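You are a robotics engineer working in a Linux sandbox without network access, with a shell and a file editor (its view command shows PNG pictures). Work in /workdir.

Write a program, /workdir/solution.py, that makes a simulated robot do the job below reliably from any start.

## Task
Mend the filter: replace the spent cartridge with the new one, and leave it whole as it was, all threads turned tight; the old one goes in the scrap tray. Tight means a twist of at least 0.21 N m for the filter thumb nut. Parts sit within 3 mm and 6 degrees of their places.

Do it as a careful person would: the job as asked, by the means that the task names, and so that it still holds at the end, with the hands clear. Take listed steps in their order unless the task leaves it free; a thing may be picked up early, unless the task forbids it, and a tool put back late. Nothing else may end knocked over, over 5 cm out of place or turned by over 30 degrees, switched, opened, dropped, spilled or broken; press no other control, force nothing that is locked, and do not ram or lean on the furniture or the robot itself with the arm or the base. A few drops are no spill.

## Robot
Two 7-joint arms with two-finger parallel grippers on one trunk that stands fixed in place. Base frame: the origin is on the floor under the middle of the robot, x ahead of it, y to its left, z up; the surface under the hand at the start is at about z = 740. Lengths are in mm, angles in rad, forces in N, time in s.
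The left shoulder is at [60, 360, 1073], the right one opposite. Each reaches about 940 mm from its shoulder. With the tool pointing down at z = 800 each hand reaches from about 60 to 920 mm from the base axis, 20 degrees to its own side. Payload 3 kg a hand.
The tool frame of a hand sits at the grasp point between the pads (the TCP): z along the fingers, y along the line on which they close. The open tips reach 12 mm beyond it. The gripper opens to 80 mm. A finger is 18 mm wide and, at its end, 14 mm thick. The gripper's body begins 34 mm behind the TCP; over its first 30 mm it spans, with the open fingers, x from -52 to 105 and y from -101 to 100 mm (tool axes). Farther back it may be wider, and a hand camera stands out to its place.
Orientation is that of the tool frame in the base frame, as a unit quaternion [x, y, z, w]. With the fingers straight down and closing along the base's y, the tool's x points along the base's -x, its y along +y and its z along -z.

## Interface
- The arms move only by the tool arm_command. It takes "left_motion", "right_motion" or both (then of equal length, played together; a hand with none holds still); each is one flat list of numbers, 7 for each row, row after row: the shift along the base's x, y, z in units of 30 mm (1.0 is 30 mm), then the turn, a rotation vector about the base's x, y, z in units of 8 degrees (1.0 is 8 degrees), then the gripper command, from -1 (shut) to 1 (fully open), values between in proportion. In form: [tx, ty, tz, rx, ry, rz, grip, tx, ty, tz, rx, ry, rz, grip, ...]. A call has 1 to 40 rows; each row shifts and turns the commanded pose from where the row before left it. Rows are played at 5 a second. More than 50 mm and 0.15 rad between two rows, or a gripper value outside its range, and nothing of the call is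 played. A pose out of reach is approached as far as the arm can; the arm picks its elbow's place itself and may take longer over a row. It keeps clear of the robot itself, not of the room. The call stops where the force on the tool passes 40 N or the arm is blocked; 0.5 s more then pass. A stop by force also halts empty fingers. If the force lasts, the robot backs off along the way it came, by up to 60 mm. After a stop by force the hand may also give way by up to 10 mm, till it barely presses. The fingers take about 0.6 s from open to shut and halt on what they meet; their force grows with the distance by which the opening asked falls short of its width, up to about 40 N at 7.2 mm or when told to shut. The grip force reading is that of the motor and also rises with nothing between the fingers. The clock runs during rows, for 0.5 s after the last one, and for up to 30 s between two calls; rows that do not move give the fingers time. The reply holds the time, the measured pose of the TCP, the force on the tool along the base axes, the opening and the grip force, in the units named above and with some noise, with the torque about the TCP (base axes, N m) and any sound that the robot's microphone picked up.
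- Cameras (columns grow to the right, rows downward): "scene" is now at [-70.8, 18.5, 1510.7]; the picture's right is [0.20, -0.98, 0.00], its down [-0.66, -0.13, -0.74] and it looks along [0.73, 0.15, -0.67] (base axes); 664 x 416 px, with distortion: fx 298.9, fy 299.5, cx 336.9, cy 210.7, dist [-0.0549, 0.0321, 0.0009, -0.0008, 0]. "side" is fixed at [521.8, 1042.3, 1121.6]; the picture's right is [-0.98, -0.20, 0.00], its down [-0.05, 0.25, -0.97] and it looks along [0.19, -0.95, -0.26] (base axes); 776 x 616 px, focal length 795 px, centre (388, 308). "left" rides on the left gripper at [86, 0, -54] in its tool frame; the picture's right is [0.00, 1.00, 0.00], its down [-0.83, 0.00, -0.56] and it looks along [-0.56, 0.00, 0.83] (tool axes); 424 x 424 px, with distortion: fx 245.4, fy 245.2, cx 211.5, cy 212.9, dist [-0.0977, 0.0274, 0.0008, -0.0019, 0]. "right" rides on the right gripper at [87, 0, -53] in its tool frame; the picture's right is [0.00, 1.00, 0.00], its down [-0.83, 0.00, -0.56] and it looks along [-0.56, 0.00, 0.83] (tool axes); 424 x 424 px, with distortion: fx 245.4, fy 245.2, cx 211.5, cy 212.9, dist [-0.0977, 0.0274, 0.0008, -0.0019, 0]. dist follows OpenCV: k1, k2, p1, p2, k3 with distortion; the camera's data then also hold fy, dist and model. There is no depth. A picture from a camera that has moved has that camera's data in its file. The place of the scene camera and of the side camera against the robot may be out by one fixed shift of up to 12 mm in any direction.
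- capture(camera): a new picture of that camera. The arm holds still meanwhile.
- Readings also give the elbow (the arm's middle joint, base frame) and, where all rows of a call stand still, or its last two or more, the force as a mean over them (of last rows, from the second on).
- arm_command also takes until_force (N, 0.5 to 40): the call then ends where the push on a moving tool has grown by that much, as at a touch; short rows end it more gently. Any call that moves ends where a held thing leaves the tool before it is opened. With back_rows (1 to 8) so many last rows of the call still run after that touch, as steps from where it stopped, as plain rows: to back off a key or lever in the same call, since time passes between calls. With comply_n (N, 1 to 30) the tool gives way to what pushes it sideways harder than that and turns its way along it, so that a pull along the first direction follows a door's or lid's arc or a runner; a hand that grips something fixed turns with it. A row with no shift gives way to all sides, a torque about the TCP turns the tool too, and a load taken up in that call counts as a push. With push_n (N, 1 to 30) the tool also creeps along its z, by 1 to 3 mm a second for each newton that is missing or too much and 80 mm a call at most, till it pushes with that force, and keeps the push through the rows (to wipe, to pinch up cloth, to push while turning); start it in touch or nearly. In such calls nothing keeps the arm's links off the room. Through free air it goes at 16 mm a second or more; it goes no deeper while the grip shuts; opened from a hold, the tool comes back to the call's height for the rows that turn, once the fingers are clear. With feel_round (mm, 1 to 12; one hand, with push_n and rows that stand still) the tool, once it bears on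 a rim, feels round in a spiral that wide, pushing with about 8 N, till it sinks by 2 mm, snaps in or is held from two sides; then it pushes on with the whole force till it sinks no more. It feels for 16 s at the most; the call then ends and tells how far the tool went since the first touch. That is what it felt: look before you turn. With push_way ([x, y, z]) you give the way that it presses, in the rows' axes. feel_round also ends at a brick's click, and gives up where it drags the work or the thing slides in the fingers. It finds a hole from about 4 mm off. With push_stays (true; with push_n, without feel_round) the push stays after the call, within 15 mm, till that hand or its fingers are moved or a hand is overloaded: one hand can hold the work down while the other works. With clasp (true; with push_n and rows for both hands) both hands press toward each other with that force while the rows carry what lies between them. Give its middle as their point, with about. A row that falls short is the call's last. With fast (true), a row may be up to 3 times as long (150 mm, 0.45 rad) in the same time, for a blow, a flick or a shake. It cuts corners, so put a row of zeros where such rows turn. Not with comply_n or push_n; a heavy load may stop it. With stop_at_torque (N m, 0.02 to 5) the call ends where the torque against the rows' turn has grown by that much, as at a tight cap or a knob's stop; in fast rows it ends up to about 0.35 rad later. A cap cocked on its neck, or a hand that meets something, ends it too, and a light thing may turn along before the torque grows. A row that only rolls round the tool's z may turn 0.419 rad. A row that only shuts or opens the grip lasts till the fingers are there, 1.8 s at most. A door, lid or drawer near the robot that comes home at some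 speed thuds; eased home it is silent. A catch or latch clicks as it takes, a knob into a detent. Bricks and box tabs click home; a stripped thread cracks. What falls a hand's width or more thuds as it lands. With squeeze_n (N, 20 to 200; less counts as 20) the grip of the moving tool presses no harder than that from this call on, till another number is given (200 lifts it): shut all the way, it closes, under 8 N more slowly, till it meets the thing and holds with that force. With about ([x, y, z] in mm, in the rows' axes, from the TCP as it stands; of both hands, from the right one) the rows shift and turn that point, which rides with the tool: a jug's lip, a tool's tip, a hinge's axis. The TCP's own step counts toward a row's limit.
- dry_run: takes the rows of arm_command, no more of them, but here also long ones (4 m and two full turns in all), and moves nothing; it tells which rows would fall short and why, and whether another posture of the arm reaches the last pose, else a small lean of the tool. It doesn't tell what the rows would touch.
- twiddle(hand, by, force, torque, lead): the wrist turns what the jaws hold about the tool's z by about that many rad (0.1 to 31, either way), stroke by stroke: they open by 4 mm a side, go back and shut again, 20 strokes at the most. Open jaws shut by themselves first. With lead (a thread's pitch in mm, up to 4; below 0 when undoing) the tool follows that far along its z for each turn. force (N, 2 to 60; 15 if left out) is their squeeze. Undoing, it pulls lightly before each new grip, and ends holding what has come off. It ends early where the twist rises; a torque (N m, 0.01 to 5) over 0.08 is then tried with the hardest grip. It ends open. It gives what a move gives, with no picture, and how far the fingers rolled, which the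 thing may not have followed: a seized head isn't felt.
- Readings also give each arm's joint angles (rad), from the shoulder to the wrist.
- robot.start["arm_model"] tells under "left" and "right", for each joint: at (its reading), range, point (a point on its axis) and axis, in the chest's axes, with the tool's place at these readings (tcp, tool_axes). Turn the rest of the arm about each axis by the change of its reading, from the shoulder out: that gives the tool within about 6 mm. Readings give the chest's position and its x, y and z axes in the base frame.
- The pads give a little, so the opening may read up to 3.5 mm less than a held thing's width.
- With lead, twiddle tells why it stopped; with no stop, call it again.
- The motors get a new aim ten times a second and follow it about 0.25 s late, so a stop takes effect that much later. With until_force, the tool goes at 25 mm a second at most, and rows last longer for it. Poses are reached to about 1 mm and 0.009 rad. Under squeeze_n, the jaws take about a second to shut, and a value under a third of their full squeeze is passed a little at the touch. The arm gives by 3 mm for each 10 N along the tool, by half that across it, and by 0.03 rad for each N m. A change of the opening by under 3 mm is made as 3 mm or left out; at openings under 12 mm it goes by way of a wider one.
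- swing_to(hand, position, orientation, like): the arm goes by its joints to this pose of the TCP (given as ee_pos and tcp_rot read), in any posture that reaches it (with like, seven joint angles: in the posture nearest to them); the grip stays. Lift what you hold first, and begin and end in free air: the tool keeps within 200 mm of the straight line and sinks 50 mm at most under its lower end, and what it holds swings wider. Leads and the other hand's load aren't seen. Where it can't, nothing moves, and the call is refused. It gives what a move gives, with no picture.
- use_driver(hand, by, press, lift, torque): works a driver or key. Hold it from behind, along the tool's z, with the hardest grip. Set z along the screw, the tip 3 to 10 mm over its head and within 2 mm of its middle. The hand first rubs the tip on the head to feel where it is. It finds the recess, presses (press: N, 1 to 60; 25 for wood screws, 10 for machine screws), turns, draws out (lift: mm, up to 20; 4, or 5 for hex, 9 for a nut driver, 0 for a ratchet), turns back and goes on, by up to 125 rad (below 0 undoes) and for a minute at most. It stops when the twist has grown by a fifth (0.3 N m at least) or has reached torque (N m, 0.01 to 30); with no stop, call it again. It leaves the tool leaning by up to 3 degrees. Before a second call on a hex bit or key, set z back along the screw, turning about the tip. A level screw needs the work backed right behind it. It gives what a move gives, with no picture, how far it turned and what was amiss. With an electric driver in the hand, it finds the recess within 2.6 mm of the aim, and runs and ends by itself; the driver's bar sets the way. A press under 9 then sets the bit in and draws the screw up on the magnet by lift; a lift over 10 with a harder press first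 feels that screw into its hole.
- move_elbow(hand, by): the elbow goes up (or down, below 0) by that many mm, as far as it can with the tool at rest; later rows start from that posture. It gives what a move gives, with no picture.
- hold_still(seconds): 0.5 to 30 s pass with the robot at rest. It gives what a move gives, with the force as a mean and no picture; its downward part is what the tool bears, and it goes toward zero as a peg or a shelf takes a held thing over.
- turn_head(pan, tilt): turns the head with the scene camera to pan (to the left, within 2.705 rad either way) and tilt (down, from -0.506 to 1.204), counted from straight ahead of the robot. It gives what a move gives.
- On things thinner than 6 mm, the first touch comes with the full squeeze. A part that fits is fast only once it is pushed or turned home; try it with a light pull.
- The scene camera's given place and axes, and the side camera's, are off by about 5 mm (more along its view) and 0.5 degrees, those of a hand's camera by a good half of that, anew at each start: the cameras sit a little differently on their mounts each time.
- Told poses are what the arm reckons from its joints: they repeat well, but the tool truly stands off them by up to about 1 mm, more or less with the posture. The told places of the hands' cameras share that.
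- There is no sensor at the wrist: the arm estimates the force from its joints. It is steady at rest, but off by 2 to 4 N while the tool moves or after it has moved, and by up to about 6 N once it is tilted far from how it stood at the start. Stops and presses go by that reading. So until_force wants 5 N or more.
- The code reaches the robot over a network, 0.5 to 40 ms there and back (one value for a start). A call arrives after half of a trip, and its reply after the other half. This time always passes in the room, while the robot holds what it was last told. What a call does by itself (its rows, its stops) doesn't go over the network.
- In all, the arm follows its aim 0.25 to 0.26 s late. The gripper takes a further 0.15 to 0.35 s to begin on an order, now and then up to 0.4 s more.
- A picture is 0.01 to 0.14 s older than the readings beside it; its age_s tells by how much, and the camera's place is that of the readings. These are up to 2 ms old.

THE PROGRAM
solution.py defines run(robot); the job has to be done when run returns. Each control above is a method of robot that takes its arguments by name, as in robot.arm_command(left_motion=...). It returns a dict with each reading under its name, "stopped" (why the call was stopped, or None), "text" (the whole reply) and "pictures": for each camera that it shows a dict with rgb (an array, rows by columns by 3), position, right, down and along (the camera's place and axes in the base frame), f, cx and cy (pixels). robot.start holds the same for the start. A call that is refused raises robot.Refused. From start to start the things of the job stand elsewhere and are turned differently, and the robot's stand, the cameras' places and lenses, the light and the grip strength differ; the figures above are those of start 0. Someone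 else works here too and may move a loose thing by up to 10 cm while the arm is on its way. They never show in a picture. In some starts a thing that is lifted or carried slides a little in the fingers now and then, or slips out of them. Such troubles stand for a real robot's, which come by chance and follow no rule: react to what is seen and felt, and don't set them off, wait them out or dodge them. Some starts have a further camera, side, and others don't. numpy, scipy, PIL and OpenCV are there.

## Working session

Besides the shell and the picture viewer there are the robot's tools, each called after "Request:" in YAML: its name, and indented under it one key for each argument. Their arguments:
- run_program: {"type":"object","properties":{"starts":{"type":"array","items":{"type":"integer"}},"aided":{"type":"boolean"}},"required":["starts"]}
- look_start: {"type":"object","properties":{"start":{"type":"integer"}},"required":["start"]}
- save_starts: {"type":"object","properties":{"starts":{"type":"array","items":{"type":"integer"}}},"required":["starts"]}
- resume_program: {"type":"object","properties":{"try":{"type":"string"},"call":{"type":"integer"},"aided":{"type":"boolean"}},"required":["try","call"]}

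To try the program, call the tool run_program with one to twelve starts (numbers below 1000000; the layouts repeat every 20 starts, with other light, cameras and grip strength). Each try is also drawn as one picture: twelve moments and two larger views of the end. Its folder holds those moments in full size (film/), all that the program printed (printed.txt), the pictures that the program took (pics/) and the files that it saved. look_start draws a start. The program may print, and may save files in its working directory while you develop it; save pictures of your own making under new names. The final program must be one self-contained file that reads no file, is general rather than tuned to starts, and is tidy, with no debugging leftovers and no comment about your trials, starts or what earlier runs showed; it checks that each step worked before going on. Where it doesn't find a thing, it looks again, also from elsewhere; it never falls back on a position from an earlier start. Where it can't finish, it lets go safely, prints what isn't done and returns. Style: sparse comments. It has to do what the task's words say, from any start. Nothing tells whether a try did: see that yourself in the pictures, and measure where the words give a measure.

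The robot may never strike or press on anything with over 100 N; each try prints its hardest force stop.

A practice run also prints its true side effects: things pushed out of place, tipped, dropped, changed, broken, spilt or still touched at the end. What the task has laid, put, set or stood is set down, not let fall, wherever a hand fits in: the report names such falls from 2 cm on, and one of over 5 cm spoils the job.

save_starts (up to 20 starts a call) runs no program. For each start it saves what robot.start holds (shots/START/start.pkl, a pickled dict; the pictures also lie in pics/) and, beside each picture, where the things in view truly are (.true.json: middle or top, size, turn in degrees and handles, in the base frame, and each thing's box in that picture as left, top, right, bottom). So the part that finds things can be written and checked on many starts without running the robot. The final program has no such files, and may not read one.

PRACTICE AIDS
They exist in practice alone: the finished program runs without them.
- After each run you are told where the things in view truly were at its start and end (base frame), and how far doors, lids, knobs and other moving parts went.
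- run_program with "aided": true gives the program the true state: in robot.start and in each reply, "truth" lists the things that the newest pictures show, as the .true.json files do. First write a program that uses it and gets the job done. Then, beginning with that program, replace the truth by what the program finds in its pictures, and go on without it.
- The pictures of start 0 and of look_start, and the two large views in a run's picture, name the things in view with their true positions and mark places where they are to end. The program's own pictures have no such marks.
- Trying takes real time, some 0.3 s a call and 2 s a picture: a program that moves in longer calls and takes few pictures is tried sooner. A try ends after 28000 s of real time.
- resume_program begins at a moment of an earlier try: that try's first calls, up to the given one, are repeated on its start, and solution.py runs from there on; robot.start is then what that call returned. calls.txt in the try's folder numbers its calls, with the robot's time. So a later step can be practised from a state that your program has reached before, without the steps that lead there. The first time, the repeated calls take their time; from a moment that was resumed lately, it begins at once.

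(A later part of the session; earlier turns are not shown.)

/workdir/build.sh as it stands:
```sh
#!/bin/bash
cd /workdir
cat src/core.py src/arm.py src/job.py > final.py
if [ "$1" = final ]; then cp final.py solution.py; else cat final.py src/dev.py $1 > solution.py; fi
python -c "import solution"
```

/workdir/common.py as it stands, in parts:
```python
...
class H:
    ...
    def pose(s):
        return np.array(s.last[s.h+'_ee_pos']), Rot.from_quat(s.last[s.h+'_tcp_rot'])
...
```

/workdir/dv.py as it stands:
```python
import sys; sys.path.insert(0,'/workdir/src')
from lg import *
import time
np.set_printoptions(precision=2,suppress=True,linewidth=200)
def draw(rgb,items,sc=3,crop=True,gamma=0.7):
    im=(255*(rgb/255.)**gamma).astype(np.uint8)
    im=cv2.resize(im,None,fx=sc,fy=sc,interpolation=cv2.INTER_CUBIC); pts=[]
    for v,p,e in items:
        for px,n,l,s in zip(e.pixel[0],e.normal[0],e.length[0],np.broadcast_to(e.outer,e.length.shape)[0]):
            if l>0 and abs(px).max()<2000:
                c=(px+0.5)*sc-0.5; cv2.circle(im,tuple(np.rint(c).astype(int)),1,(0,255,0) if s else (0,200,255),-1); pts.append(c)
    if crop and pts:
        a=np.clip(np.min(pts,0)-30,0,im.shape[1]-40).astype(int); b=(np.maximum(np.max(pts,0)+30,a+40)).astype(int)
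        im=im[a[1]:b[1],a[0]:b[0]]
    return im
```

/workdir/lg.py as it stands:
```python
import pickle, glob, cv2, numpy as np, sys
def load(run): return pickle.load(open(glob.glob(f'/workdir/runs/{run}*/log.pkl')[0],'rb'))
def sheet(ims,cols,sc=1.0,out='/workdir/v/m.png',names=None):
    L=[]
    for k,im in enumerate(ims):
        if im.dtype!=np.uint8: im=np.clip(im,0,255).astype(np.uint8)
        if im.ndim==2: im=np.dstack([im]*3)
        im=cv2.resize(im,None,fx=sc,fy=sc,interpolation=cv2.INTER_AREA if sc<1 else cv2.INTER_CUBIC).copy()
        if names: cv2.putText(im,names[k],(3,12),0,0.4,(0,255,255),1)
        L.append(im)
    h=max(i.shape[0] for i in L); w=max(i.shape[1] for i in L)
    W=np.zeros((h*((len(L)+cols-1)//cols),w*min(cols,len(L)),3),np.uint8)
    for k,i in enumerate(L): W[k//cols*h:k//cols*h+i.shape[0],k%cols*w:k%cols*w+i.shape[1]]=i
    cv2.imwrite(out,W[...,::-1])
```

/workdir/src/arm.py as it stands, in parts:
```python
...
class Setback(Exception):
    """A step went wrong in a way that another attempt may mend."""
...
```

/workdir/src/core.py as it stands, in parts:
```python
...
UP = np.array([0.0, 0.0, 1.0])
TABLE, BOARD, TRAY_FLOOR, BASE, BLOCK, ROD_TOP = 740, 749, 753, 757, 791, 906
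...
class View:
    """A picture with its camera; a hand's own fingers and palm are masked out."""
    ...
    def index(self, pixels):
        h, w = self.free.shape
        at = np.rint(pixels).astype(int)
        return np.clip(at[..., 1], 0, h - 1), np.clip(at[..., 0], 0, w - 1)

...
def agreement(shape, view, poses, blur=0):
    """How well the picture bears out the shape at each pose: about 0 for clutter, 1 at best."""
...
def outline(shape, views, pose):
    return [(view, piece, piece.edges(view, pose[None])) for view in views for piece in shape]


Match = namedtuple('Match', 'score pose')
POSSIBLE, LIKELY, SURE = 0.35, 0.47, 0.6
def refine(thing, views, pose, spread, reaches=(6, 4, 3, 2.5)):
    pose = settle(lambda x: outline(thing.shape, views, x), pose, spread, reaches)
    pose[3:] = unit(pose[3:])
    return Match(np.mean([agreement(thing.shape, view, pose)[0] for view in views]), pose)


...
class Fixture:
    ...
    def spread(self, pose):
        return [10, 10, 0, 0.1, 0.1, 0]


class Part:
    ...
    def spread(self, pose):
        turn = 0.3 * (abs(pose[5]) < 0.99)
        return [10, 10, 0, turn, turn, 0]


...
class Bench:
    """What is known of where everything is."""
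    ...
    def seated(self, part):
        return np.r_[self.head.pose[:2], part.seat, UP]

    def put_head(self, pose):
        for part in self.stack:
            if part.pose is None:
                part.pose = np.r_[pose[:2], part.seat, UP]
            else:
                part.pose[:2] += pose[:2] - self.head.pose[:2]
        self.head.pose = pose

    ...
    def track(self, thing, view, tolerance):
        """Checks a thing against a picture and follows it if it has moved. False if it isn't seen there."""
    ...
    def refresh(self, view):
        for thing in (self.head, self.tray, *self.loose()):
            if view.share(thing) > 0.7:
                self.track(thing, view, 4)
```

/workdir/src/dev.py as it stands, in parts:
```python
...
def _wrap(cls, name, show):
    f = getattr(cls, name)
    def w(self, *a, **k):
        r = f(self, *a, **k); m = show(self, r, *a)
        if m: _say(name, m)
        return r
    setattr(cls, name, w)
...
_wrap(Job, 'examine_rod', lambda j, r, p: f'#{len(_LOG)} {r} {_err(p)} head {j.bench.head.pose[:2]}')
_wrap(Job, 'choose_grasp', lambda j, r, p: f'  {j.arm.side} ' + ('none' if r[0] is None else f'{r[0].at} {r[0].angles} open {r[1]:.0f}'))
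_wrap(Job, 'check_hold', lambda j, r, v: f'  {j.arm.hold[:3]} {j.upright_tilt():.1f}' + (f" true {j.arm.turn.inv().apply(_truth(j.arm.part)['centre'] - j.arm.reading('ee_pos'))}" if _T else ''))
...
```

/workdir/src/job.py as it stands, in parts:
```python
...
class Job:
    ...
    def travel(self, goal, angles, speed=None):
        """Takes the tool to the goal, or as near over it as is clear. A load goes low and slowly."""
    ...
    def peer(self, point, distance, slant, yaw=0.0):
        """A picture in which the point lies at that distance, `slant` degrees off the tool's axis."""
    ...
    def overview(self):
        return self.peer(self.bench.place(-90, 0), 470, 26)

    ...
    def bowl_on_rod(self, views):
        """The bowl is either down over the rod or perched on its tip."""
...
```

```bash
cd /workdir && cat src/job.py
```

```text
# ---------------------------------------------------------------- the job

Grasp = namedtuple('Grasp', 'cost at angles width axis')


def release_tilt(part, tilt):
    """The tool's tilt for letting go of a part that is upright at `tilt`, and how far the part then leans."""
    tall = part.height > 50
    chosen = np.clip(tilt, -50, 48 if tall else 22)
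    if tall and abs(tilt - chosen) > 6:
        chosen = tilt - 90 * np.sign(tilt)
        return chosen, 90 if -50 <= chosen <= 22 else np.inf
    return chosen, abs(tilt - chosen)


class Job:
    def __init__(self, robot):
        self.robot = robot
        self.bench = Bench()
        self.arms = [Arm(robot, 'left'), Arm(robot, 'right')]

    # ------------------------------------------------------------ getting about

    def travel(self, goal, angles, speed=None):
        """Takes the tool to the goal, or as near over it as is clear. A load goes low and slowly."""
        arm = self.arm
        n = int(max(apart(goal, arm.at) / 20, np.max(np.abs(angles - arm.angles)) / 7)) + 2
        points, turns = np.linspace(arm.at, goal, n), np.linspace(arm.angles, angles, n)
        need = np.array([p[2] + self.bench.rise(arm.points(p, a), 13, 19) for p, a in zip(points, turns)])
        if need.max() > 1200:
            raise Setback('no clear way')
        need[1:], need[:-1] = np.maximum(need[1:], need[:-1]), np.maximum(need[:-1], need[1:])
        need = np.maximum(need, min(arm.at[2], goal[2]) if arm.part else points[:, 2])
        need[[0, -1]] = np.maximum(need[[0, -1]], points[[0, -1], 2])
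        steps = np.arange(n)
        points[:, 2] = np.max(need - 25 * abs(steps[:, None] - steps), 1)
        if points[0, 2] > arm.at[2] + 1:
            arm.lift(points[0, 2] - arm.at[2], 15 if arm.part else 25)
        arm.follow(list(zip(points, turns))[1:], 33)

    def retire(self):
        self.travel(np.array([330.0, 340.0 * self.arm.sign, 1150.0]), np.zeros(2))

    def use(self, arm, precisely=True):
        if arm is not self.arm:
            self.retire()
            self.arm = arm
        if precisely and arm.mount is None:
            self.calibrate()

    def peer(self, point, distance, slant, yaw=0.0):
        """A picture in which the point lies at that distance, `slant` degrees off the tool's axis."""
        arm = self.arm
        sight = Arm.CAMERA + distance * np.array([-np.sin(np.radians(slant)), 0, np.cos(np.radians(slant))])
        for angles in [(yaw, 0)] + [(arm.bearing(point), tilt) for tilt in (10, 20, 30, 40, 50)]:
            at = point[:3] - orientation(*angles).apply(sight)
            if arm.spans(at, angles, 8):
                break
        else:
            raise Setback(f'the {arm.side} hand can\'t get a look')
        arm.opening = 80.0
        self.travel(at, np.array(angles))
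        return arm.look()

    def overview(self):
        return self.peer(self.bench.place(-90, 0), 470, 26)

    def scene(self):
        return View(self.robot.capture(camera='scene')['pictures']['scene'])

    # ------------------------------------------------------------ finding things

    def first_looks(self):
        yield self.scene()
        for self.arm in self.arms:
            yield self.peer(np.array([600.0, 120.0 * self.arm.sign, TABLE]), 500, 30)
            self.retire()
        for pan in (0.0, 0.5, -0.5):
            self.robot.turn_head(pan=pan, tilt=0.8)
            yield self.scene()

    def survey(self):
        bench = self.bench
        for self.arm in self.arms:
            self.retire()
        for view in self.first_looks():
            guess = best(bench.search(bench.head, view))
            if guess.score < POSSIBLE:
                continue
            self.use(min(self.arms, key=lambda arm: apart(arm.shoulder, guess.pose)), False)
            for shift in ([-90, 0, 0], [-110, 60, 0], [-110, -60, 0]):
                view = self.peer(guess.pose[:3] + shift, 490, 26)
                head = best(bench.search(bench.head, view, guess.pose))
                board = best(bench.search(bench.board, view, guess.pose))
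                tray = best(bench.search(bench.tray, view))
                if min(head.score, board.score, tray.score) > LIKELY:
                    bench.put_head(head.pose)
                    bench.board.pose, bench.tray.pose = board.pose, tray.pose
                    new = best(bench.search(bench.new, view))
                    bench.new.pose = new.pose if new.score > LIKELY else None
                    self.use(min(self.arms, key=self.stretch))
                    return
        raise Stuck('the filter, its board or the scrap tray was not found')

    def stretch(self, arm):
        """How far the arm would have to reach to do the whole job; a tilted tool reaches farther."""
        things = ((self.bench.head, 0), (self.bench.tray, 80), (self.bench.new, 60))
        return max(apart(arm.shoulder, thing.pose) - gain for thing, gain in things if thing.pose is not None)

    def calibrate(self):
        """Finds how the hand's camera sits on its mount, from pictures of the filter from several sides."""
        arm, bench = self.arm, self.bench
        for _ in range(3):
            views = []
            for yaw, distance in ((0, 200), (65, 200), (65, 135), (0, 135), (-75, 135), (-75, 200)):
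                slant = np.degrees(np.arcsin(Arm.CAMERA[0] / distance))
                yaw += 0.3 * arm.bearing(bench.head.pose)
                views.append(self.peer(np.r_[bench.head.pose[:2], 890], distance, slant, yaw))
                if len(views) == 1:
                    bench.track(bench.head, views[0], 2)
            tops = [part for part in bench.stack[-1:] if part is bench.nut]

            def model(x):
                for view in views:
                    view.remount(x[:6])
                edges = outline(bench.head.shape, views, x[6:12])
                for part in tops:
                    edges += outline(part.shape, views, np.r_[x[6:8], part.pose[2] + x[12], UP])
                return edges
            x = settle(model, np.r_[np.zeros(6), bench.head.pose, 0], [3, 3, 3, .01, .01, .01, 5, 5, 0, .1, .1, 0, .3],
                       (12, 10, 8, 6, 4, 3, 2.5, 2.5))
            model(x)
            if min(agreement(bench.head.shape, view, x[6:12])[0] for view in views) > POSSIBLE:
                arm.mount = x[:6]
                bench.put_head(np.r_[x[6:9], unit(x[9:12])])
                return
            bench.refresh(self.overview())
        raise Stuck('the filter can\'t be seen well enough')

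    def examine(self, part, guess):
        """Two close looks at a part that lies loose; sets its pose if they agree."""
        bench = self.bench
        for _ in range(3):
            views = [self.peer(guess, 150 + part.height, 16)]
            matches = bench.search(part, views[0], guess)
            if best(matches).score < POSSIBLE:
                return False
            moved, guess = apart(matches[0].pose, guess), matches[0].pose
            if moved > 45:
                continue
            part.pose = guess
            views.append(self.peer(guess, 115 + 0.8 * part.height, 36))
            views = [bench.unexplained(view, part) for view in views]
            matches = [m for m in matches if apart(m.pose, guess) < 30] + bench.search(part, views[1], guess, 30)
            match = self.weigh(part, views, matches)
            if match.score > LIKELY and min(agreement(part.shape, view, match.pose)[0] for view in views) > POSSIBLE:
                part.pose = match.pose
                return True
            part.pose = None
        return False

    def weigh(self, part, views, matches):
        """Of several readings of a part, the one that all views bear out best; it may lean on something."""
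        resting = []
        for _, pose in matches:
            score, fitted = refine(part, views, pose, np.add(part.spread(pose), [0, 0, 0.7, 0, 0, 0]))
            fitted[2] = pose[2]
            resting.append(Match(score - 0.05 * (part is self.bench.bowl and pose[5] < -0.9), fitted))
        resting.sort(key=lambda m: -m.score)
        free = best(refine(part, views, m.pose, [10, 10, 10, .4, .4, .4], (12, 10, 8, 6, 4, 3, 2.5)) for m in resting[:4])
        return free if free.score > resting[0].score + 0.07 else resting[0]

    def veiled(self, view):
        """Whether the plate's yellow is dulled, as it is behind the bowl."""
        head, blue = self.bench.head.pose, view.shade(colour(blue=1), 1.2)
        near = azimuth(view.eye - head[:3])
        disc = np.r_[head[:2], self.bench.plate.seat - 3] + 17 * heading(near + np.arange(-80, 81, 10))
        base = [np.r_[head[:2], BASE] + 55 * way for way in heading(near + np.arange(-60, 61, 10))]
        return np.median(blue[view.where(np.array(base))]) - np.median(blue[view.where(disc)]) < 0.8

    def examine_rod(self, part):
        """Looks at the filter from three sides; sets the part's pose if it is on the rod."""
        arm, bench = self.arm, self.bench
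        views = []
        for yaw, distance, slant in ((-55, 200, 25), (55, 200, 25), (0, 145, 36)):
            views.append(self.peer(np.r_[bench.head.pose[:2], 890], distance, slant, yaw))
            if len(views) == 1 and not bench.track(bench.head, views[0], 2):
                bench.refresh(self.overview())
                raise Setback('the filter is not where it was')
            if len(views) == 2:
                poses = bench.seated(part) + np.arange(0, ROD_TOP + part.height / 2 - part.seat, 2)[:, None] * np.eye(6)[2]
                part.pose = poses[np.argmax(sum(agreement(part.shape, view, poses, 2) for view in views))]
        head = refine(bench.head, views, bench.head.pose, bench.head.spread(bench.head.pose))
        if head.score < POSSIBLE:
            raise Setback('the filter is not where it was')
        bench.put_head(head.pose)
        if part is bench.bowl:
            match = self.bowl_on_rod(views)
        else:
            match = refine(part, views, part.pose, [0.7, 0.7, 5, 0.03, 0.03, 0])
        part.pose = match.pose if match.score > POSSIBLE else None
        return part.pose is not None

    def bowl_on_rod(self, views):
        """The bowl is either down over the rod or perched on its tip."""
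        bench, bowl = self.bench, self.bench.bowl
        if sum(self.veiled(view) for view in views) < 2:
            return best([])
        down = Match(np.mean([agreement(bowl.shape, v, bench.seated(bowl))[0] for v in views]), bench.seated(bowl))
        tip = np.r_[bench.head.pose[:2], ROD_TOP]
        poses = [np.r_[tip - 43 * unit(UP + slope * way) + shift * way, unit(UP + slope * way)]
                 for way in heading(np.arange(0, 360, 30)) for slope in (0.07, 0.14, 0.21) for shift in (0, 5, 10, 15)]
        scores = sum(agreement(bowl.shape, view, poses, 3) for view in views)
        perched = refine(bowl, views, poses[np.argmax(scores)], [3, 3, 1, 0.05, 0.05, 0])
        return Match(1.0, perched.pose if perched.score > down.score + 0.05 else down.pose)

    def lookouts(self):
        """Pictures that between them cover the table."""
        yield self.overview()
        for back, left in ((-260, 0), (-260, 280), (-260, -280), (60, -250), (60, 250), (-100, 450), (-100, -450), (250, -300)):
            point = self.bench.place(back, left)
            if apart(self.arm.shoulder, point) > 850:
                self.use(min(self.arms, key=lambda arm: apart(arm.shoulder, point)), False)
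            yield self.peer(point, 380, 22)

    def locate(self, part, goal):
        """Finds a part afresh, with the hand that is then to move it toward the goal."""
        bench = self.bench
        if part in bench.stack:
            self.use(self.arm_for(bench.seated(part), part.tilt))
            if self.examine_rod(part):
                return
            bench.stack.remove(part)
        for count, view in enumerate(self.lookouts()):
            bench.refresh(view)
            guesses = [] if part.pose is None else [part.pose]
            part.pose = None
            for score, pose in bench.search(part, view):
                if score > POSSIBLE and all(apart(pose, other) > 40 for other in guesses):
                    guesses.append(pose)
            for guess in guesses[:2]:
                self.use(self.arm_for(guess, part.tilt, goal))
                if self.examine(part, guess):
                    return
            if count == 0:
                self.use(self.arm_for(bench.seated(part), 0))
                if self.examine_rod(part):
                    bench.stack.append(part)
                    return
        raise Setback(f'the {part.name} was not found')

    def arm_for(self, point, tilt, goal=None):
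        """The arm in use, unless only the other one gets to the point, or on from there to the goal."""
        def gets_to(arm, target):
            return target is None or arm.spans(target[:3] + 20 * UP, (arm.bearing(target), tilt * 0.6), 5)
        return max(self.arms, key=lambda arm: (gets_to(arm, point), gets_to(arm, goal), arm is self.arm))

    # ------------------------------------------------------------ taking

    def yaw_cost(self, point, yaw, tilt):
        return abs(yaw - self.arm.bearing(point) * abs(tilt) / 70) / 6

    def grasps(self, part):
        """Ways to take a part where it lies, those first from which it can best be stood up."""
        arm, found = self.arm, []
        for axis in (part.pose[3:], -part.pose[3:])[:1 + part.two_ended]:
            lean = lean_of(np.r_[part.pose[:3], axis])
            level = lean < 12 or lean > 168
            yaws = np.arange(-180, 180, 15.0) if level else azimuth(axis) + np.array([0, 180])
            for yaw in [y for each in yaws for y in arm.windings(part.pose, each)]:
                for tilt in (0, 45, -45, 20, -20, -35, -50):
                    upright_at = tilt + np.degrees(np.arctan2(axis @ heading(yaw), axis[2])) * (lean > 12)
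                    upright_at = (upright_at + 180) % 360 - 180
                    last_tilt, last_lean = release_tilt(part, upright_at)
                    width, height = part.width, np.interp(abs(upright_at), (0, 45), part.grips)
                    if part.height < 50 and lean > 12:
                        width, height = 2 * part.radius, np.mean(part.profile[part.profile[:, 0] > part.radius - 1, 1])
                    elif abs(upright_at) > 70:
                        height *= -1 if lean > 135 else 0.3
                    cost = 3 * last_lean + abs(last_tilt - part.tilt) + abs(tilt) / 4 + self.yaw_cost(part.pose, yaw, tilt)
                    found.append(Grasp(cost, part.pose[:3] + height * axis, np.array([yaw, tilt], float), width, axis))
        return sorted((g for g in found if np.isfinite(g.cost)), key=lambda g: g.cost)

    def choose_grasp(self, part):
        arm, lean = self.arm, lean_of(part.pose)
        for grasp in self.grasps(part):
            if not arm.spans(grasp.at, grasp.angles):
                continue
            for opening in (min(grasp.width + 26, 80), grasp.width + 12):
                rise = self.bench.rise(arm.points(grasp.at, grasp.angles, opening), 4, 2, part)
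                if rise < (2.5 if lean < 12 and part.height < 50 else 8):
                    at = grasp.at + max(rise, 0) * UP
                    if arm.reaches([(at + 70 * UP, grasp.angles), (at, grasp.angles)]):
                        return grasp._replace(at=at), opening
                    break
        return None, None

    def take(self, part):
        arm, bench = self.arm, self.bench
        if part is bench.nut and part in bench.stack:
            return self.unscrew()
        grasp, opening = self.choose_grasp(part)
        if grasp is None:
            return self.make_room(part)
        arm.opening = opening
        self.travel(grasp.at, grasp.angles)
        if arm.lower(grasp.at, 5) > 3:
            raise Setback(f'the hand met something at the {part.name}')
        if part not in bench.stack:
            seen = refine(part, [arm.look()], part.pose, [5, 5, 0, 0, 0, 0])
            if seen.score < 0.25 or apart(seen.pose, part.pose) > 4:
                raise Setback(f'the {part.name} has moved')
        if abs(arm.jaws(0) - grasp.width + 1) > 4:
            raise Setback(f'the fingers missed the {part.name}')
        part.pose[3:] = grasp.axis
        self.lifted(part)

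    def lifted(self, part):
        self.arm.grasp(part)
        part.pose = None
        if part in self.bench.stack:
            self.bench.stack.remove(part)

    def make_room(self, part):
        """Moves the nearest loose part away if it keeps the hand from this one."""
        near = [p for p in self.bench.loose() if p is not part and apart(p.pose, part.pose) < 140]
        for other in sorted(near, key=lambda p: apart(p.pose, part.pose)):
            if self.examine(other, other.pose) and self.choose_grasp(other)[0] is not None:
                self.take(other)
                self.set_aside()
                break
        raise Setback(f'there was no room to take the {part.name}')

    def grip_nut(self):
        arm, bench = self.arm, self.bench
        at = np.r_[bench.head.pose[:2], bench.nut.pose[2] + bench.nut.grips[0]]
        arm.opening = 48.0
        self.travel(at, np.array([arm.bearing(at) - 30 * arm.sign, 0]))
        if arm.lower(at, 5) > 3:
            raise Setback('the hand met something at the thumb nut')

    def unscrew(self):
        arm, nut = self.arm, self.bench.nut
        self.grip_nut()
        for force in (30, 30, 30, 40, 50, 60):
            stopped = arm.twiddle(by=-31.0, force=force, lead=-1.25)
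            if stopped:
                break
        if 'come off' not in (stopped or '') or abs(arm.jaws(0) - nut.width) > 4:
            raise Setback('the thumb nut did not come off')
        nut.pose = np.r_[arm.at - nut.grips[0] * UP, UP]
        self.lifted(nut)

    # ------------------------------------------------------------ putting down

    def upright_tilt(self):
        return np.degrees(np.arctan2(-self.arm.hold[3], -self.arm.hold[5]))

    def placing(self, spots, level):
        """A pose of the tool that puts the held part down on one of the spots."""
        arm, part = self.arm, self.arm.part
        tilt, lean = release_tilt(part, self.upright_tilt())
        for spot in spots:
            def cost(yaw):
                axis = orientation(yaw, tilt).apply(arm.hold[3:])
                return abs(azimuth(axis)) if lean == 90 else self.yaw_cost(spot, yaw, tilt)
            for yaw in sorted((y for each in np.arange(-180, 180, 15.0) for y in arm.windings(spot, each)), key=cost)[:12]:
                angles = np.array([yaw, tilt])
                pose = turned(orientation(*angles), arm.hold)
                at = np.r_[spot[:2], level + part.rest(lean_of(pose))] - pose[:3]
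                if (self.bench.rise(arm.points(at, angles, part.width + 20, False), 6, 0) < 0.5
                        and arm.reaches([(at + 60 * UP, angles), (at, angles)])):
                    return at, angles
        return None, None

    def set_down(self, at, angles):
        arm, part = self.arm, self.arm.part
        self.travel(at, angles)
        above = arm.lower(at - 8 * UP, 1.5)
        if not 0 < above < 36:
            raise Setback(f'the {part.name} did not come to stand')
        self.let_go()

    def let_go(self):
        arm, part = self.arm, self.arm.part
        part.pose = turned(arm.turn, arm.hold, arm.at)
        arm.jaws(min(arm.reading('gripper_width') + 26, 80))
        arm.lift(max(self.bench.rise(arm.points(arm.at, arm.angles), 20, 15), 15), 10)

    def free_spots(self, part):
        """Bare places on the table before the board that both hands reach, the handiest first."""
        bench = self.bench
        spots = np.array([bench.place(back, left) for back in (-180, -210, -240, -270) for left in range(-330, 331, 15)])
        room = [(bench.head.pose, 200), (bench.tray.pose, 170)]
        room += [(p.pose, 90 if max(p.height, part.height) < 50 else 155) for p in bench.loose()]
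        cost = apart(spots, bench.head.pose) + sum(6 * np.maximum(wanted - apart(spots, at), 0) for at, wanted in room)
        cost += sum(4 * np.maximum(apart(spots, arm.shoulder) - 740, 0) for arm in self.arms)
        if part.height < 50 and bench.bowl in bench.stack:
            cost += 6 * np.maximum(155 - apart(spots, spots[cost.argmin()]), 0)
        return spots[np.argsort(cost)][:40:4]

    def set_aside(self):
        at, angles = self.placing(self.free_spots(self.arm.part), TABLE)
        if at is None:
            raise Stuck(f'there is no place for the {self.arm.part.name}')
        self.set_down(at, angles)

    def scrap(self):
        arm, bench = self.arm, self.bench
        for _ in range(3):
            aim = bench.tray.pose[:3].copy()
            at, angles = self.placing([aim, aim + 15 * unit(arm.at - aim)], TRAY_FLOOR)
            if at is None:
                break
            self.travel(at - 110 * heading(angles[0]) + 70 * UP, angles)
            bench.track(bench.tray, arm.look(), 8)
            if apart(bench.tray.pose, aim) < 1:
                return self.set_down(at, angles)
        self.set_aside()

    # ------------------------------------------------------------ building up

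    def check_hold(self, view):
        """Measures how the part sits in the fingers now; it may have slid."""
        arm, part = self.arm, self.arm.part
        at, turn = arm.reading('ee_pos'), Rot.from_quat(arm.reading('tcp_rot'))
        slides = turned(turn, arm.hold, at) - np.arange(-3, 32)[:, None] * np.eye(6)[2]
        hold = turned(turn.inv(), slides[np.argmax(agreement(part.shape, view, slides, 2))] - np.r_[at, 0, 0, 0])
        down = turn.inv().apply(-UP)
        ahead = np.cross(down, [0, 1, 0])

        def moved(x):
            return hold + np.r_[x[0] * down + x[1] * ahead, x[2] * ahead]
        x = settle(lambda x: outline(part.shape, [view], turned(turn, moved(x), at)), np.zeros(3), [3, 0.3, 0.005])
        if agreement(part.shape, view, turned(turn, moved(x), at))[0] > 0.25:
            arm.hold = moved(x)

    def over_rod(self, angles, foot):
        """Where the TCP is when the held part's foot is on the rod's axis at that height."""
        pose = turned(orientation(*angles), self.arm.hold)
        return np.r_[self.bench.head.pose[:2], foot + self.arm.part.height / 2] - pose[:3]

    def fit(self):
        """Threads the held part onto the rod."""
        arm, bench, part = self.arm, self.bench, self.arm.part
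        seat = part.seat - part.height / 2 + 8 * (part is bench.nut)
        for yaw in sorted(np.arange(-90, 91, 15.0), key=lambda y: self.yaw_cost(bench.head.pose, y, part.tilt)):
            angles = np.array([yaw, part.tilt], float)
            low, high = self.over_rod(angles, seat), self.over_rod(angles, ROD_TOP + 20)
            if (bench.rise(arm.points(low, angles, part.width + 20, False), 2, 0) < 3
                    and arm.reaches([(high, angles), (low, angles)])):
                break
        else:
            self.set_aside()
            raise Setback(f'the {arm.side} hand can\'t bring the {part.name} to the rod')
        self.travel(high - 3.4 * part.tilt * heading(yaw), angles)
        view = arm.look()
        self.check_hold(view)
        bench.track(bench.head, view, 1.5)
        self.travel(self.over_rod(angles, ROD_TOP + 20), angles)
        if part.tilt:
            self.check_hold(arm.look())
        arm.follow([(self.over_rod(angles, ROD_TOP + 6), angles)], 10)
        goal = self.over_rod(angles, seat - 6)
        for attempt in range(4):
            above = arm.lower(goal, 2.5)
            if above < 9:
                break
            self.check_hold(arm.look())
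            goal[2] = self.over_rod(angles, seat - 6)[2]
            if arm.at[2] - goal[2] < 9 or attempt == 3:
                above = arm.at[2] - goal[2]
                break
            arm.send([[0] * 6] * 3, push_n=10, feel_round=5, push_way=[0, 0, -1])
            arm.adopt(arm.reply)
            arm.lift(1)
            goal[:2] = arm.at[:2]
        threaded = seat - 6 + above < ROD_TOP - 6 and (part is not bench.bowl or above < 15)
        if not above or not threaded:
            raise Setback(f'the {part.name} did not go onto the rod')
        bench.stack.append(part)
        self.let_go()

    def twist(self, degrees):
        """Rolls the tool clockwise and returns the torque that it then feels."""
        arm = self.arm
        arm.send([[0, 0, 0, 0, 0, -degrees / 8], [0] * 6, [0] * 6])
        return arm.reading('torque')[2]

    def tighten(self):
        arm, bench, nut = self.arm, self.bench, self.bench.nut
        self.grip_nut()
        for _ in range(5):
            stopped = arm.twiddle(by=31.0, force=30, lead=1.25, torque=0.33)
            if stopped:
                break
        arm.jaws(50)
        if not self.examine_rod(nut) or abs(nut.pose[2] - nut.seat) > 2:
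            raise Setback('the thumb nut did not screw home')
        nut.pose = bench.seated(nut)
        for _ in range(3):
            self.grip_nut()
            idle = np.mean([self.twist(3) for _ in range(6)])
            arm.jaws(0, 200)
            felt = []
            while len(felt) < 18 and (len(felt) < 5 or np.mean(felt[-5:]) < 0.32):
                felt.append(self.twist(3) - idle)
            arm.adopt(arm.reply)
            arm.jaws(50)
            arm.adopt(arm.reply)
            if np.mean(felt[-5:]) >= 0.32 or np.mean(felt[-12:]) > 0.25:
                return
        raise Setback('the thumb nut is not tight')

    # ------------------------------------------------------------ the steps

    def recover(self):
        """Gets the hand empty and clear after a setback."""
        arm, part = self.arm, self.arm.part
        if part and arm.reading('gripper_width') > 8 and 'left the tool' not in (arm.reply['stopped'] or ''):
            return self.set_aside()
        arm.jaws(80 if part else min(max(arm.opening, arm.reading('gripper_width') + 16), 80))
        arm.lift(max(min(990 - arm.at[2], 150), 0), 15)
        if part and apart(arm.at, self.bench.head.pose) < 50:
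            self.bench.stack.append(part)

    def persist(self, step, *parts):
        """Repeats a step until it reports that it is done."""
        trouble = None
        for _ in range(12):
            try:
                if trouble:
                    self.recover()
                trouble = None
                if step(*parts):
                    return
            except Setback as setback:
                trouble = setback
                print('Setback:', setback)
        raise Stuck(trouble or 'it does not stay in place')

    def take_off(self, part):
        bench = self.bench
        self.locate(part, None)
        if part not in bench.stack and lean_of(part.pose) < 5 and apart(part.pose, bench.head.pose) > 150:
            return True
        self.take(part)
        upright = abs(self.upright_tilt() - part.tilt) < 3
        self.set_aside()
        return upright

    def throw_out(self, part):
        self.locate(part, self.bench.tray.pose)
        if part not in self.bench.stack and self.bench.in_tray(part):
            return True
        self.take(part)
        self.scrap()

    def put_on(self, part):
        bench = self.bench
        self.locate(part, bench.seated(part))
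        if part in bench.stack and part.pose[2] - part.seat < (12 if part is bench.nut else 3):
            return True
        ready = part not in bench.stack and lean_of(part.pose) < 4
        self.take(part)
        if ready and abs(self.upright_tilt() - part.tilt) < 3:
            self.fit()
        else:
            self.set_aside()

    def screw_on(self, part):
        if self.put_on(part):
            self.tighten()
            return True

    def steps(self):
        b = self.bench
        return [('take off the thumb nut', self.take_off, b.nut), ('take off the bowl', self.take_off, b.bowl),
                ('take off the pressure plate', self.take_off, b.plate),
                ('put the spent cartridge in the scrap tray', self.throw_out, b.spent),
                ('fit the new cartridge', self.put_on, b.new), ('fit the pressure plate', self.put_on, b.plate),
                ('fit the bowl', self.put_on, b.bowl), ('screw the thumb nut tight', self.screw_on, b.nut)]

    def finish(self):
        """Leaves the hand empty and out of the way."""
        for _ in range(2):
            try:
                if self.arm.part or self.arm.opening < 20:
                    self.recover()
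                return self.retire()
            except (Setback, Stuck, self.robot.Refused) as error:
                print('While clearing the hand:', error)


def run(robot):
    job = Job(robot)
    todo = job.steps()
    try:
        job.survey()
        while todo:
            job.persist(*todo[0][1:])
            todo.pop(0)
        print('The filter has its new cartridge and is tight; the spent one is in the scrap tray.')
    except (Setback, Stuck, robot.Refused) as error:
        print(f'Stopped, because {error}. Not done:', '; '.join(name for name, _, _ in todo))
    job.finish()
```

```bash
cd /workdir && cut -c1-200 runs/010_start1/printed.txt | head -70; python -c "
from lg import *
L=load('010_start1')
for i,l in enumerate(L): print(i,l['tag'],round(l['clock']), end=' | ')
"
```

```text
[    24] calibrate left [-2.2  2.2 -2.1] [-0.13, 0.08, 0.02] filter head [663.7  43.6 749. ] lean 90 az 92 err [  0.7   0.6 -79. ] true tilt 0
[    32] examine_rod #11 True thumb nut [663.7  44.1 895.7] lean 0 az 133 err [ 0.7  1.1 -0.3] true tilt 0 head [663.7  43.9]
[   179]   stop: twiddle it has come off its thread and is still held [663.4, 43.4, 915.7] [-0.4, 1.6, -1.6] []
[   226] placing   [378.4 -24.8 754.5] [0.  0.1]
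[   237] lower   above 8.0 z 754.5 F [-0.8  0.7  0. ]
[   249] examine_rod #14 True bowl [663.8  43.9 839.5] lean 0 az 0 err [-0.2  0.9 -0.5] true tilt 0 head [663.8  43.9]
[   249] choose_grasp   left [663.8  43.9 876. ] [0. 0.] open 80
[   254] placing   [472.7 107.4 825.2] [ 0. -0.]
[   266] lower   above 7.9 z 825.1 F [-1.5  0.7  0.1]
[   279] examine_rod #17 True pressure plate [664.9  44.2 872.1] lean 1 az -9 err [ 0.9  1.2 -1.9] true tilt 0 head [664.   44.2]
[   279] choose_grasp   left [665.1  44.1 884.1] [0. 0.] open 50
[   284] placing   [417.4 259.1 760.3] [0.  1.1]
[   300] lower   above 6.2 z 758.5 F [-0.1  1.1 -1.1]
[   313] examine_rod #20 True spent cartridge [664.9  43.3 828.5] lean 3 az 168 err [0.9 0.3 0.5] true tilt 0 head [664.   44.1]
[   313] choose_grasp   left [663.8  43.5 856.4] [-15.  45.] open 68
[   319]   dry: left hand would fall short: row 2 (row 2: joint 6 at its end (1 is at the shoulder); short by 37.0 mm and 0.0 
[   319]   dry: left hand would fall short: row 2 (row 2: joint 6 at its end (1 is at the shoulder); short by 9.0 mm and 0.0 r
[   319] placing   [612.9 237.4 818.7] [-30.   42.2]
[   336] lower   above 8.4 z 819.1 F [0.7 1.5 1.3]
[   351] weigh   0.68 lean 0
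[   351] examine #24 True spent cartridge [610.6 240.2 790.5] lean 0 az 0 err [0.6 1.2 0.5] true tilt 0
[   360] weigh   0.67 lean 0
[   360] examine #27 True new cartridge [ 544.6 -103.6  786.5] lean 0 az 0 err [1.6 1.4 0.5] true tilt 0
[   360] choose_grasp   left [ 544.6 -103.6  810. ] [-30.  45.] open 68
[   370] check_hold   [17.3 -0.  17.4] 44.9 true [17.6  0.  16.6]
[   373] check_hold   [17.3 -0.  17.4] 44.9 true [17.7 -0.2 16.8]
[   395] lower   above 5.6 z 852.7 F [-3.4  1.6  2.1]
[   407] examine_rod #33 True new cartridge [664.3  43.4 839.4] lean 1 az 25 err [ 0.3  0.4 11.4] true tilt 0 head [663.8  43.6]
[   407] choose_grasp   left [664.7  43.6 862.9] [-15.  45.] open 68
[   414] placing   [ 464.2 -162.5  801.7] [-30.   45.8]
[   424] lower   above 19.1 z 812.8 F [1.4 1.2 0.8]
[   436] weigh   0.84 lean 0
[   436] examine #36 True new cartridge [ 464.5 -162.7  777.5] lean 0 az 0 err [0.5 0.3 0.5] true tilt 0
[   436] choose_grasp   left [ 464.5 -162.7  801. ] [-30.  45.] open 68
[   447] check_hold   [17.1  0.  17. ] 45.1 true [17.4 -0.2 17.4]
[   450] check_hold   [17.1  0.  17. ] 45.1 true [17.8 -0.4 16.2]
[   464] lower   above 5.4 z 852.0 F [-1.2  2.3  0.2]
[   476] examine_rod #42 True new cartridge [664.7  44.3 839.4] lean 2 az -24 err [-0.3  1.3 11.4] true tilt 0 head [664.2  44. ]
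[   476] choose_grasp   left [665.3  44.  862.8] [-15.  45.] open 68
[   482] placing   [ 464.6 -162.7  800.9] [-30.   46.6]
[   493] lower   above 19.3 z 812.2 F [0.9 1.6 0.5]
[   505] weigh   0.81 lean 0
[   505] examine #45 True new cartridge [ 465.4 -163.1  777.5] lean 0 az 0 err [0.4 0.9 0.5] true tilt 0
[   505] choose_grasp   left [ 465.4 -163.1  801. ] [-30.  45.] open 68
[   517] check_hold   [17.   0.  16.8] 45.0 true [17.  -0.6 16.7]
[   520] check_hold   [17.   0.  16.8] 45.0 true [17.2 -0.8 16.6]
[   525] lower   above 119.2 z 965.6 F [0.5 1.8 1.1]
[   525] check_hold   [17.   0.  16.8] 45.0 true [17.5 -0.9 17.3]
[   544] lower   above 6.0 z 852.4 F [-2.1  2.9  1. ]
[   556] examine_rod #52 True new cartridge [665.2  43.4 838.4] lean 1 az 1 err [ 0.2  0.4 10.4] true tilt 0 head [664.3  43.4]
[   556] choose_grasp   left [665.5  43.4 861.9] [-15.  45.] open 68
[   562] placing   [ 464.5 -162.6  801.3] [-30.   45.7]
[   573] lower   above 18.3 z 811.6 F [1.6 1.5 1.4]
[   585] weigh   0.83 lean 0
[   585] examine #55 True new cartridge [ 464.9 -162.9  777.5] lean 0 az 0 err [-0.1  1.1  0.5] true tilt 0
[   585] choose_grasp   left [ 464.9 -162.9  801. ] [-30.  45.] open 68
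[   596] check_hold   [16.9 -0.  17. ] 44.9 true [16.8 -0.8 17.2]
[   598] check_hold   [16.9 -0.  17. ] 44.9 true [16.6 -0.2 17.1]
[   603] lower   above 118.1 z 964.6 F [-1.1  2.5  0.2]
[   603] check_hold   [16.9 -0.  17. ] 44.9 true [16.5 -0.1 16.9]
[   622] lower   above 6.2 z 852.7 F [-2.2  3.4  1. ]
[   634] examine_rod #62 True new cartridge [665.7  43.1 836. ] lean 1 az 26 err [-0.3  1.1  8. ] true tilt 0 head [665.4  44. ]
[   634] choose_grasp   left [666.2  43.3 859.5] [-15.  45.] open 68
[   640] placing   [ 464.5 -162.6  801.1] [-30.   45.9]
[   651] lower   above 16.2 z 809.3 F [0.5 2.1 0.4]
[   663] weigh   0.83 lean 0
[   663] examine #65 True new cartridge [ 464.1 -161.   777.5] lean 0 az 0 err [0.1 1.  0.5] true tilt 0
[   663] choose_grasp   left [ 464.1 -161.   801. ] [-30.  45.] open 68
[   674] check_hold   [16.5 -0.  16.5] 45.0 true [16.4 -0.4 17.1]
[   677] check_hold   [16.5 -0.  16.5] 45.0 true [16.2 -0.9 16.7]
0 scene first_looks 5 | 1 survey <module> 10 | 2 calibrate use 14 | 3 calibrate use 16 | 4 calibrate use 17 | 5 calibrate use 20 | 6 calibrate use 22 | 7 calibrate use 24 | 8 examine_rod:thumb nut locate:thumb nut 26 | 9 examine_rod:thumb nut locate:thumb nut 30 | 10 examine_rod:thumb nut locate:thumb nut 32 | 11 examine_rod:bowl locate:bowl 243 | 12 examine_rod:bowl locate:bowl 247 | 13 examine_rod:bowl locate:bowl 249 | 14 examine_rod:pressure plate locate:pressure plate 273 | 15 examine_rod:pressure plate locate:pressure plate 276 | 16 examine_rod:pressure plate locate:pressure plate 279 | 17 examine_rod:spent cartridge locate:spent cartridge 307 | 18 examine_rod:spent cartridge locate:spent cartridge 311 | 19 examine_rod:spent cartridge locate:spent cartridge 313 | 20 scrap throw_out:spent cartridge 328 | 21 overview lookouts 344 | 22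 examine:spent cartridge locate:spent cartridge 349 | 23 examine:spent cartridge locate:spent cartridge 351 | 24 overview lookouts 355 | 25 examine:new cartridge locate:new cartridge 359 | 26 examine:new cartridge locate:new cartridge 360 | 27 take:new cartridge put_on:new cartridge 365 | 28 fit:new cartridge put_on:new cartridge 370 | 29 fit:new cartridge put_on:new cartridge 373 | 30 examine_rod:new cartridge locate:new cartridge 401 | 31 examine_rod:new cartridge locate:new cartridge 405 | 32 examine_rod:new cartridge locate:new cartridge 407 | 33 overview lookouts 431 | 34 examine:new cartridge locate:new cartridge 435 | 35 examine:new cartridge locate:new cartridge 436 | 36 take:new cartridge put_on:new cartridge 441 | 37 fit:new cartridge put_on:new cartridge 447 | 38 fit:new cartridge put_on:new cartridge 450 | 39 examine_rod:new cartridge locate:new cartridge 470 | 40 examine_rod:new cartridge locate:new cartridge 474 | 41 examine_rod:new cartridge locate:new cartridge 476 | 42 overview lookouts 499 | 43 examine:new cartridge locate:new cartridge 504 | 44 examine:new cartridge locate:new cartridge 505 | 45 take:new cartridge put_on:new cartridge 510 | 46 fit:new cartridge put_on:new cartridge 517 | 47 fit:new cartridge put_on:new cartridge 520 | 48 fit:new cartridge put_on:new cartridge 525 | 49 examine_rod:new cartridge locate:new cartridge 550 | 50 examine_rod:new cartridge locate:new cartridge 554 | 51 examine_rod:new cartridge locate:new cartridge 556 | 52 overview lookouts 579 | 53 examine:new cartridge locate:new cartridge 584 | 54 examine:new cartridge locate:new cartridge 585 | 55 take:new cartridge put_on:new cartridge 590 | 56 fit:new cartridge put_on:new cartridge 596 | 57 fit:new cartridge put_on:new cartridge 598 | 58 fit:new cartridge put_on:new cartridge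 603 | 59 examine_rod:new cartridge locate:new cartridge 628 | 60 examine_rod:new cartridge locate:new cartridge 632 | 61 examine_rod:new cartridge locate:new cartridge 634 | 62 overview lookouts 658 | 63 examine:new cartridge locate:new cartridge 662 | 64 examine:new cartridge locate:new cartridge 663 | 65 take:new cartridge put_on:new cartridge 668 | 66 fit:new cartridge put_on:new cartridge 674 | 67 fit:new cartridge put_on:new cartridge 677 | 68 fit:new cartridge put_on:new cartridge 684 | 69 examine_rod:new cartridge locate:new cartridge 704 | 70 examine_rod:new cartridge locate:new cartridge 708 | 71 examine_rod:new cartridge locate:new cartridge 710 | 72 overview lookouts 733 | 73 examine:new cartridge locate:new cartridge 738 | 74 examine:new cartridge locate:new cartridge 739 | 75 take:new cartridge put_on:new cartridge 744 | 76 fit:new cartridge put_on:new cartridge 750 | 77 fit:new cartridge put_on:new cartridge 752 | 78 examine_rod:new cartridge locate:new cartridge 778 | 79 examine_rod:new cartridge locate:new cartridge 782 | 80 examine_rod:new cartridge locate:new cartridge 784 | 
```

```bash
cd /workdir && cat > t11.py <<'E'
from dv import *
from core import *
L=load('010_start1')
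b=Bench()
ims=[]
for idx,part,z in [((30,31,32),b.new,828.5),((17,18,19),b.spent,828.5),((14,15,16),b.plate,874)]:
    for i in idx:
        l=L[i]; v=View(l['pic'],l['mount'],l['w'])
        h=l['poses']['filter head']
        p=np.r_[h[:2],z,UP]
        ims.append(draw(l['pic']['rgb'],outline(part.shape,[v],p),sc=2,crop=False)[100:700,124:724])
        zs=np.arange(z-6,z+24,2.)
        print(i,part.name,agreement(part.shape,v,np.array([np.r_[h[:2],q,UP] for q in zs]),0).round(2))
sheet(ims,3,0.75)
E
python t11.py
```

```text
30 new cartridge [0.53 0.54 0.55 0.55 0.54 0.51 0.5  0.48 0.49 0.49 0.48 0.46 0.43 0.4  0.37]
31 new cartridge [0.41 0.45 0.46 0.48 0.48 0.44 0.41 0.43 0.45 0.47 0.48 0.47 0.44 0.42 0.39]
32 new cartridge [0.43 0.52 0.61 0.72 0.7  0.67 0.59 0.51 0.45 0.41 0.36 0.33 0.31 0.3  0.27]
17 spent cartridge [0.49 0.54 0.57 0.6  0.54 0.46 0.42 0.39 0.39 0.36 0.34 0.34 0.34 0.32 0.3 ]
18 spent cartridge [0.69 0.71 0.7  0.69 0.63 0.54 0.45 0.41 0.39 0.38 0.38 0.37 0.36 0.33 0.29]
19 spent cartridge [0.27 0.34 0.39 0.4  0.32 0.26 0.24 0.23 0.22 0.22 0.2  0.21 0.23 0.21 0.17]
14 pressure plate [0.53 0.62 0.65 0.66 0.61 0.53 0.46 0.35 0.3  0.28 0.23 0.22 0.17 0.14 0.14]
15 pressure plate [0.59 0.63 0.64 0.61 0.53 0.38 0.26 0.21 0.16 0.16 0.16 0.16 0.14 0.12 0.11]
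16 pressure plate [0.38 0.49 0.61 0.62 0.62 0.47 0.37 0.33 0.27 0.17 0.14 0.11 0.09 0.08 0.1 ]
```

View /workdir/v/m.png

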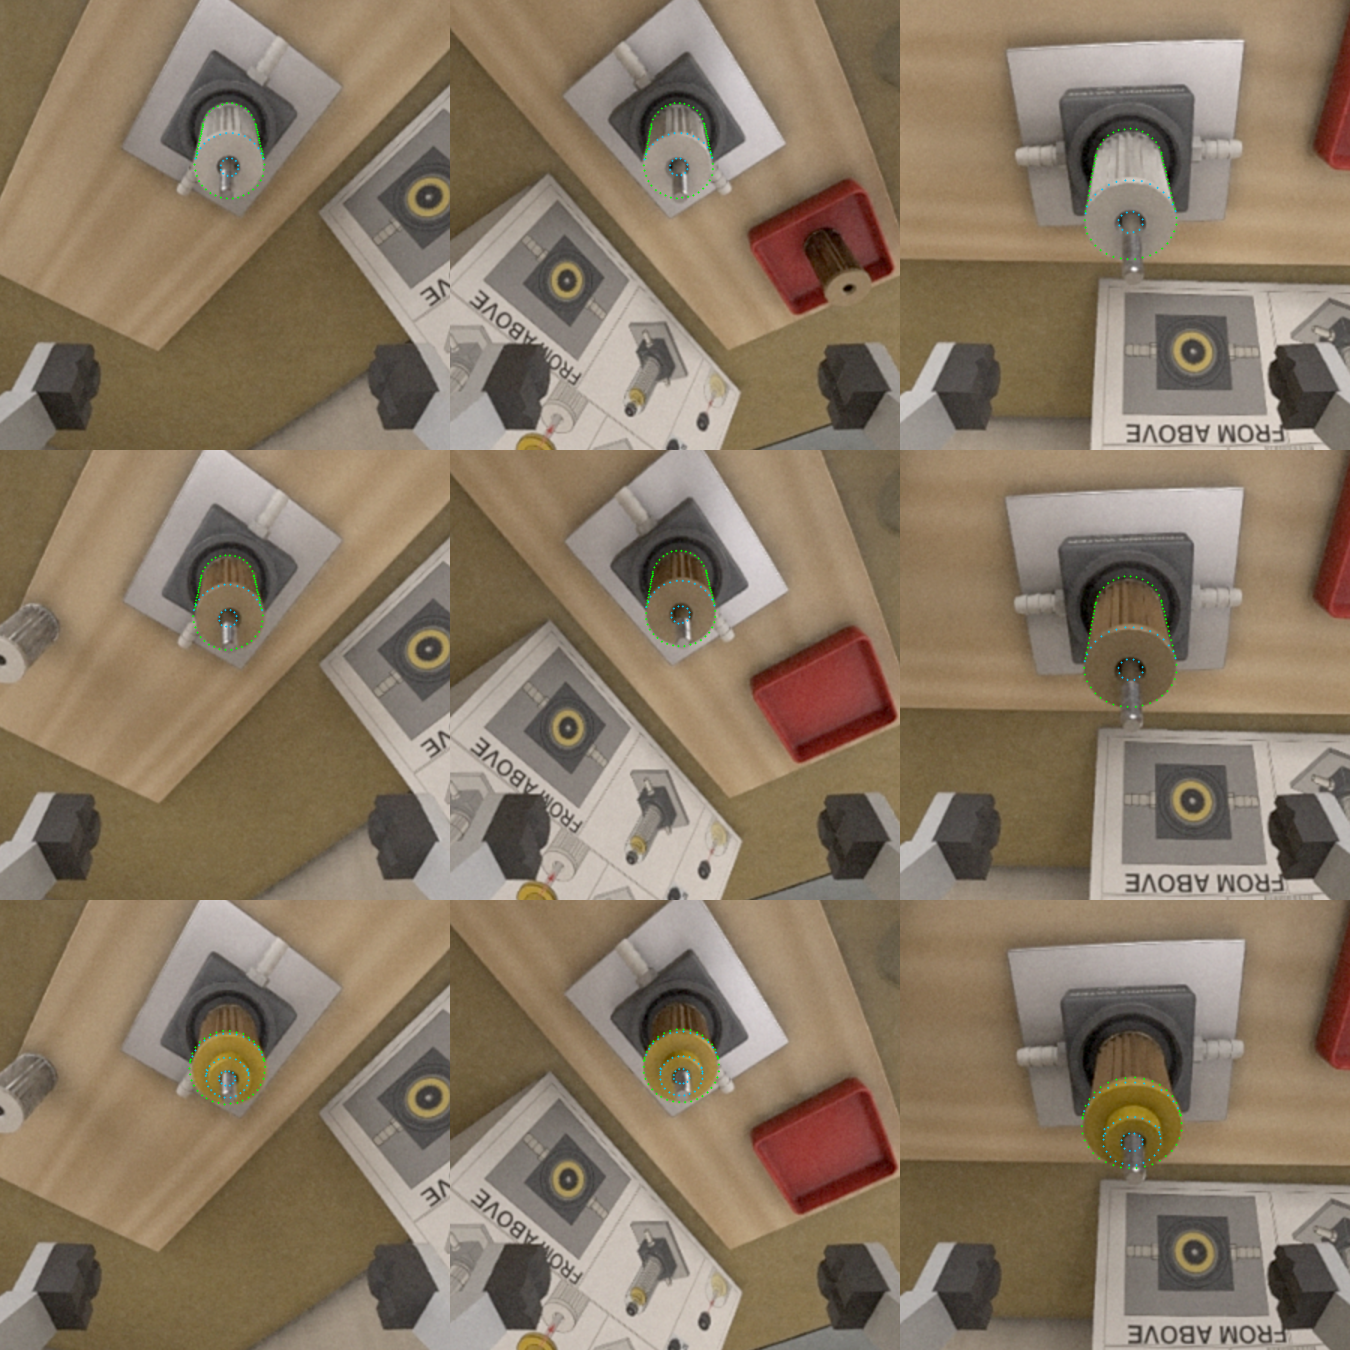

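```bash
cd /workdir && python - <<'E'
s=open('src/job.py').read()
old=s[s.index("    def examine_rod(self, part):"):s.index("    def bowl_on_rod(self, views):")]
new='''    def height_on_rod(self, part, views):
        """The best match of a part that is threaded on the rod; its seat is favoured."""
        rises = np.arange(0, ROD_TOP + part.height / 2 - part.seat + 1)
        poses = self.bench.seated(part) + rises[:, None] * np.eye(6)[2]
        scores = np.mean([agreement(part.shape, view, poses) for view in views], 0)
        k = np.argmax(scores + 0.03 * (rises == 0))
        return Match(scores[k], poses[k])

    def examine_rod(self, part):
        """Looks at the filter from three sides; sets the part's pose if it is on the rod."""
        bench, views = self.bench, []
        for yaw, distance, slant in ((-55, 210, 30), (55, 190, 34), (0, 145, 38)):
            views.append(self.peer(np.r_[bench.head.pose[:2], 890], distance, slant, yaw))
            if len(views) == 1 and not bench.track(bench.head, views[0], 2):
                bench.refresh(self.overview())
                raise Setback('the filter is not where it was')
            part.pose = self.height_on_rod(part, views).pose
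        head = refine(bench.head, views, bench.head.pose, bench.head.spread(bench.head.pose))
        if head.score < POSSIBLE:
            raise Setback('the filter is not where it was')
        bench.put_head(head.pose)
        match = self.bowl_on_rod(views) if part is bench.bowl else self.height_on_rod(part, views)
        part.pose = match.pose if match.score > POSSIBLE else None
        return part.pose is not None

'''
s=s.replace(old,new)
s=s.replace("def travel(self, goal, angles, speed=None):","def travel(self, goal, angles):")
open('src/job.py','w').write(s)
s=open('src/dev.py').read()
s=s.replace("_wrap(Job, 'choose_grasp'","_wrap(Job, 'height_on_rod', lambda j, r, p, v: f'  {r.score:.2f} rise {r.pose[2] - p.seat:.0f}' if len(v) == 3 else None)\n_wrap(Job, 'choose_grasp'")
open('src/dev.py','w').write(s)
E
./build.sh
```

```text
(no output)
```

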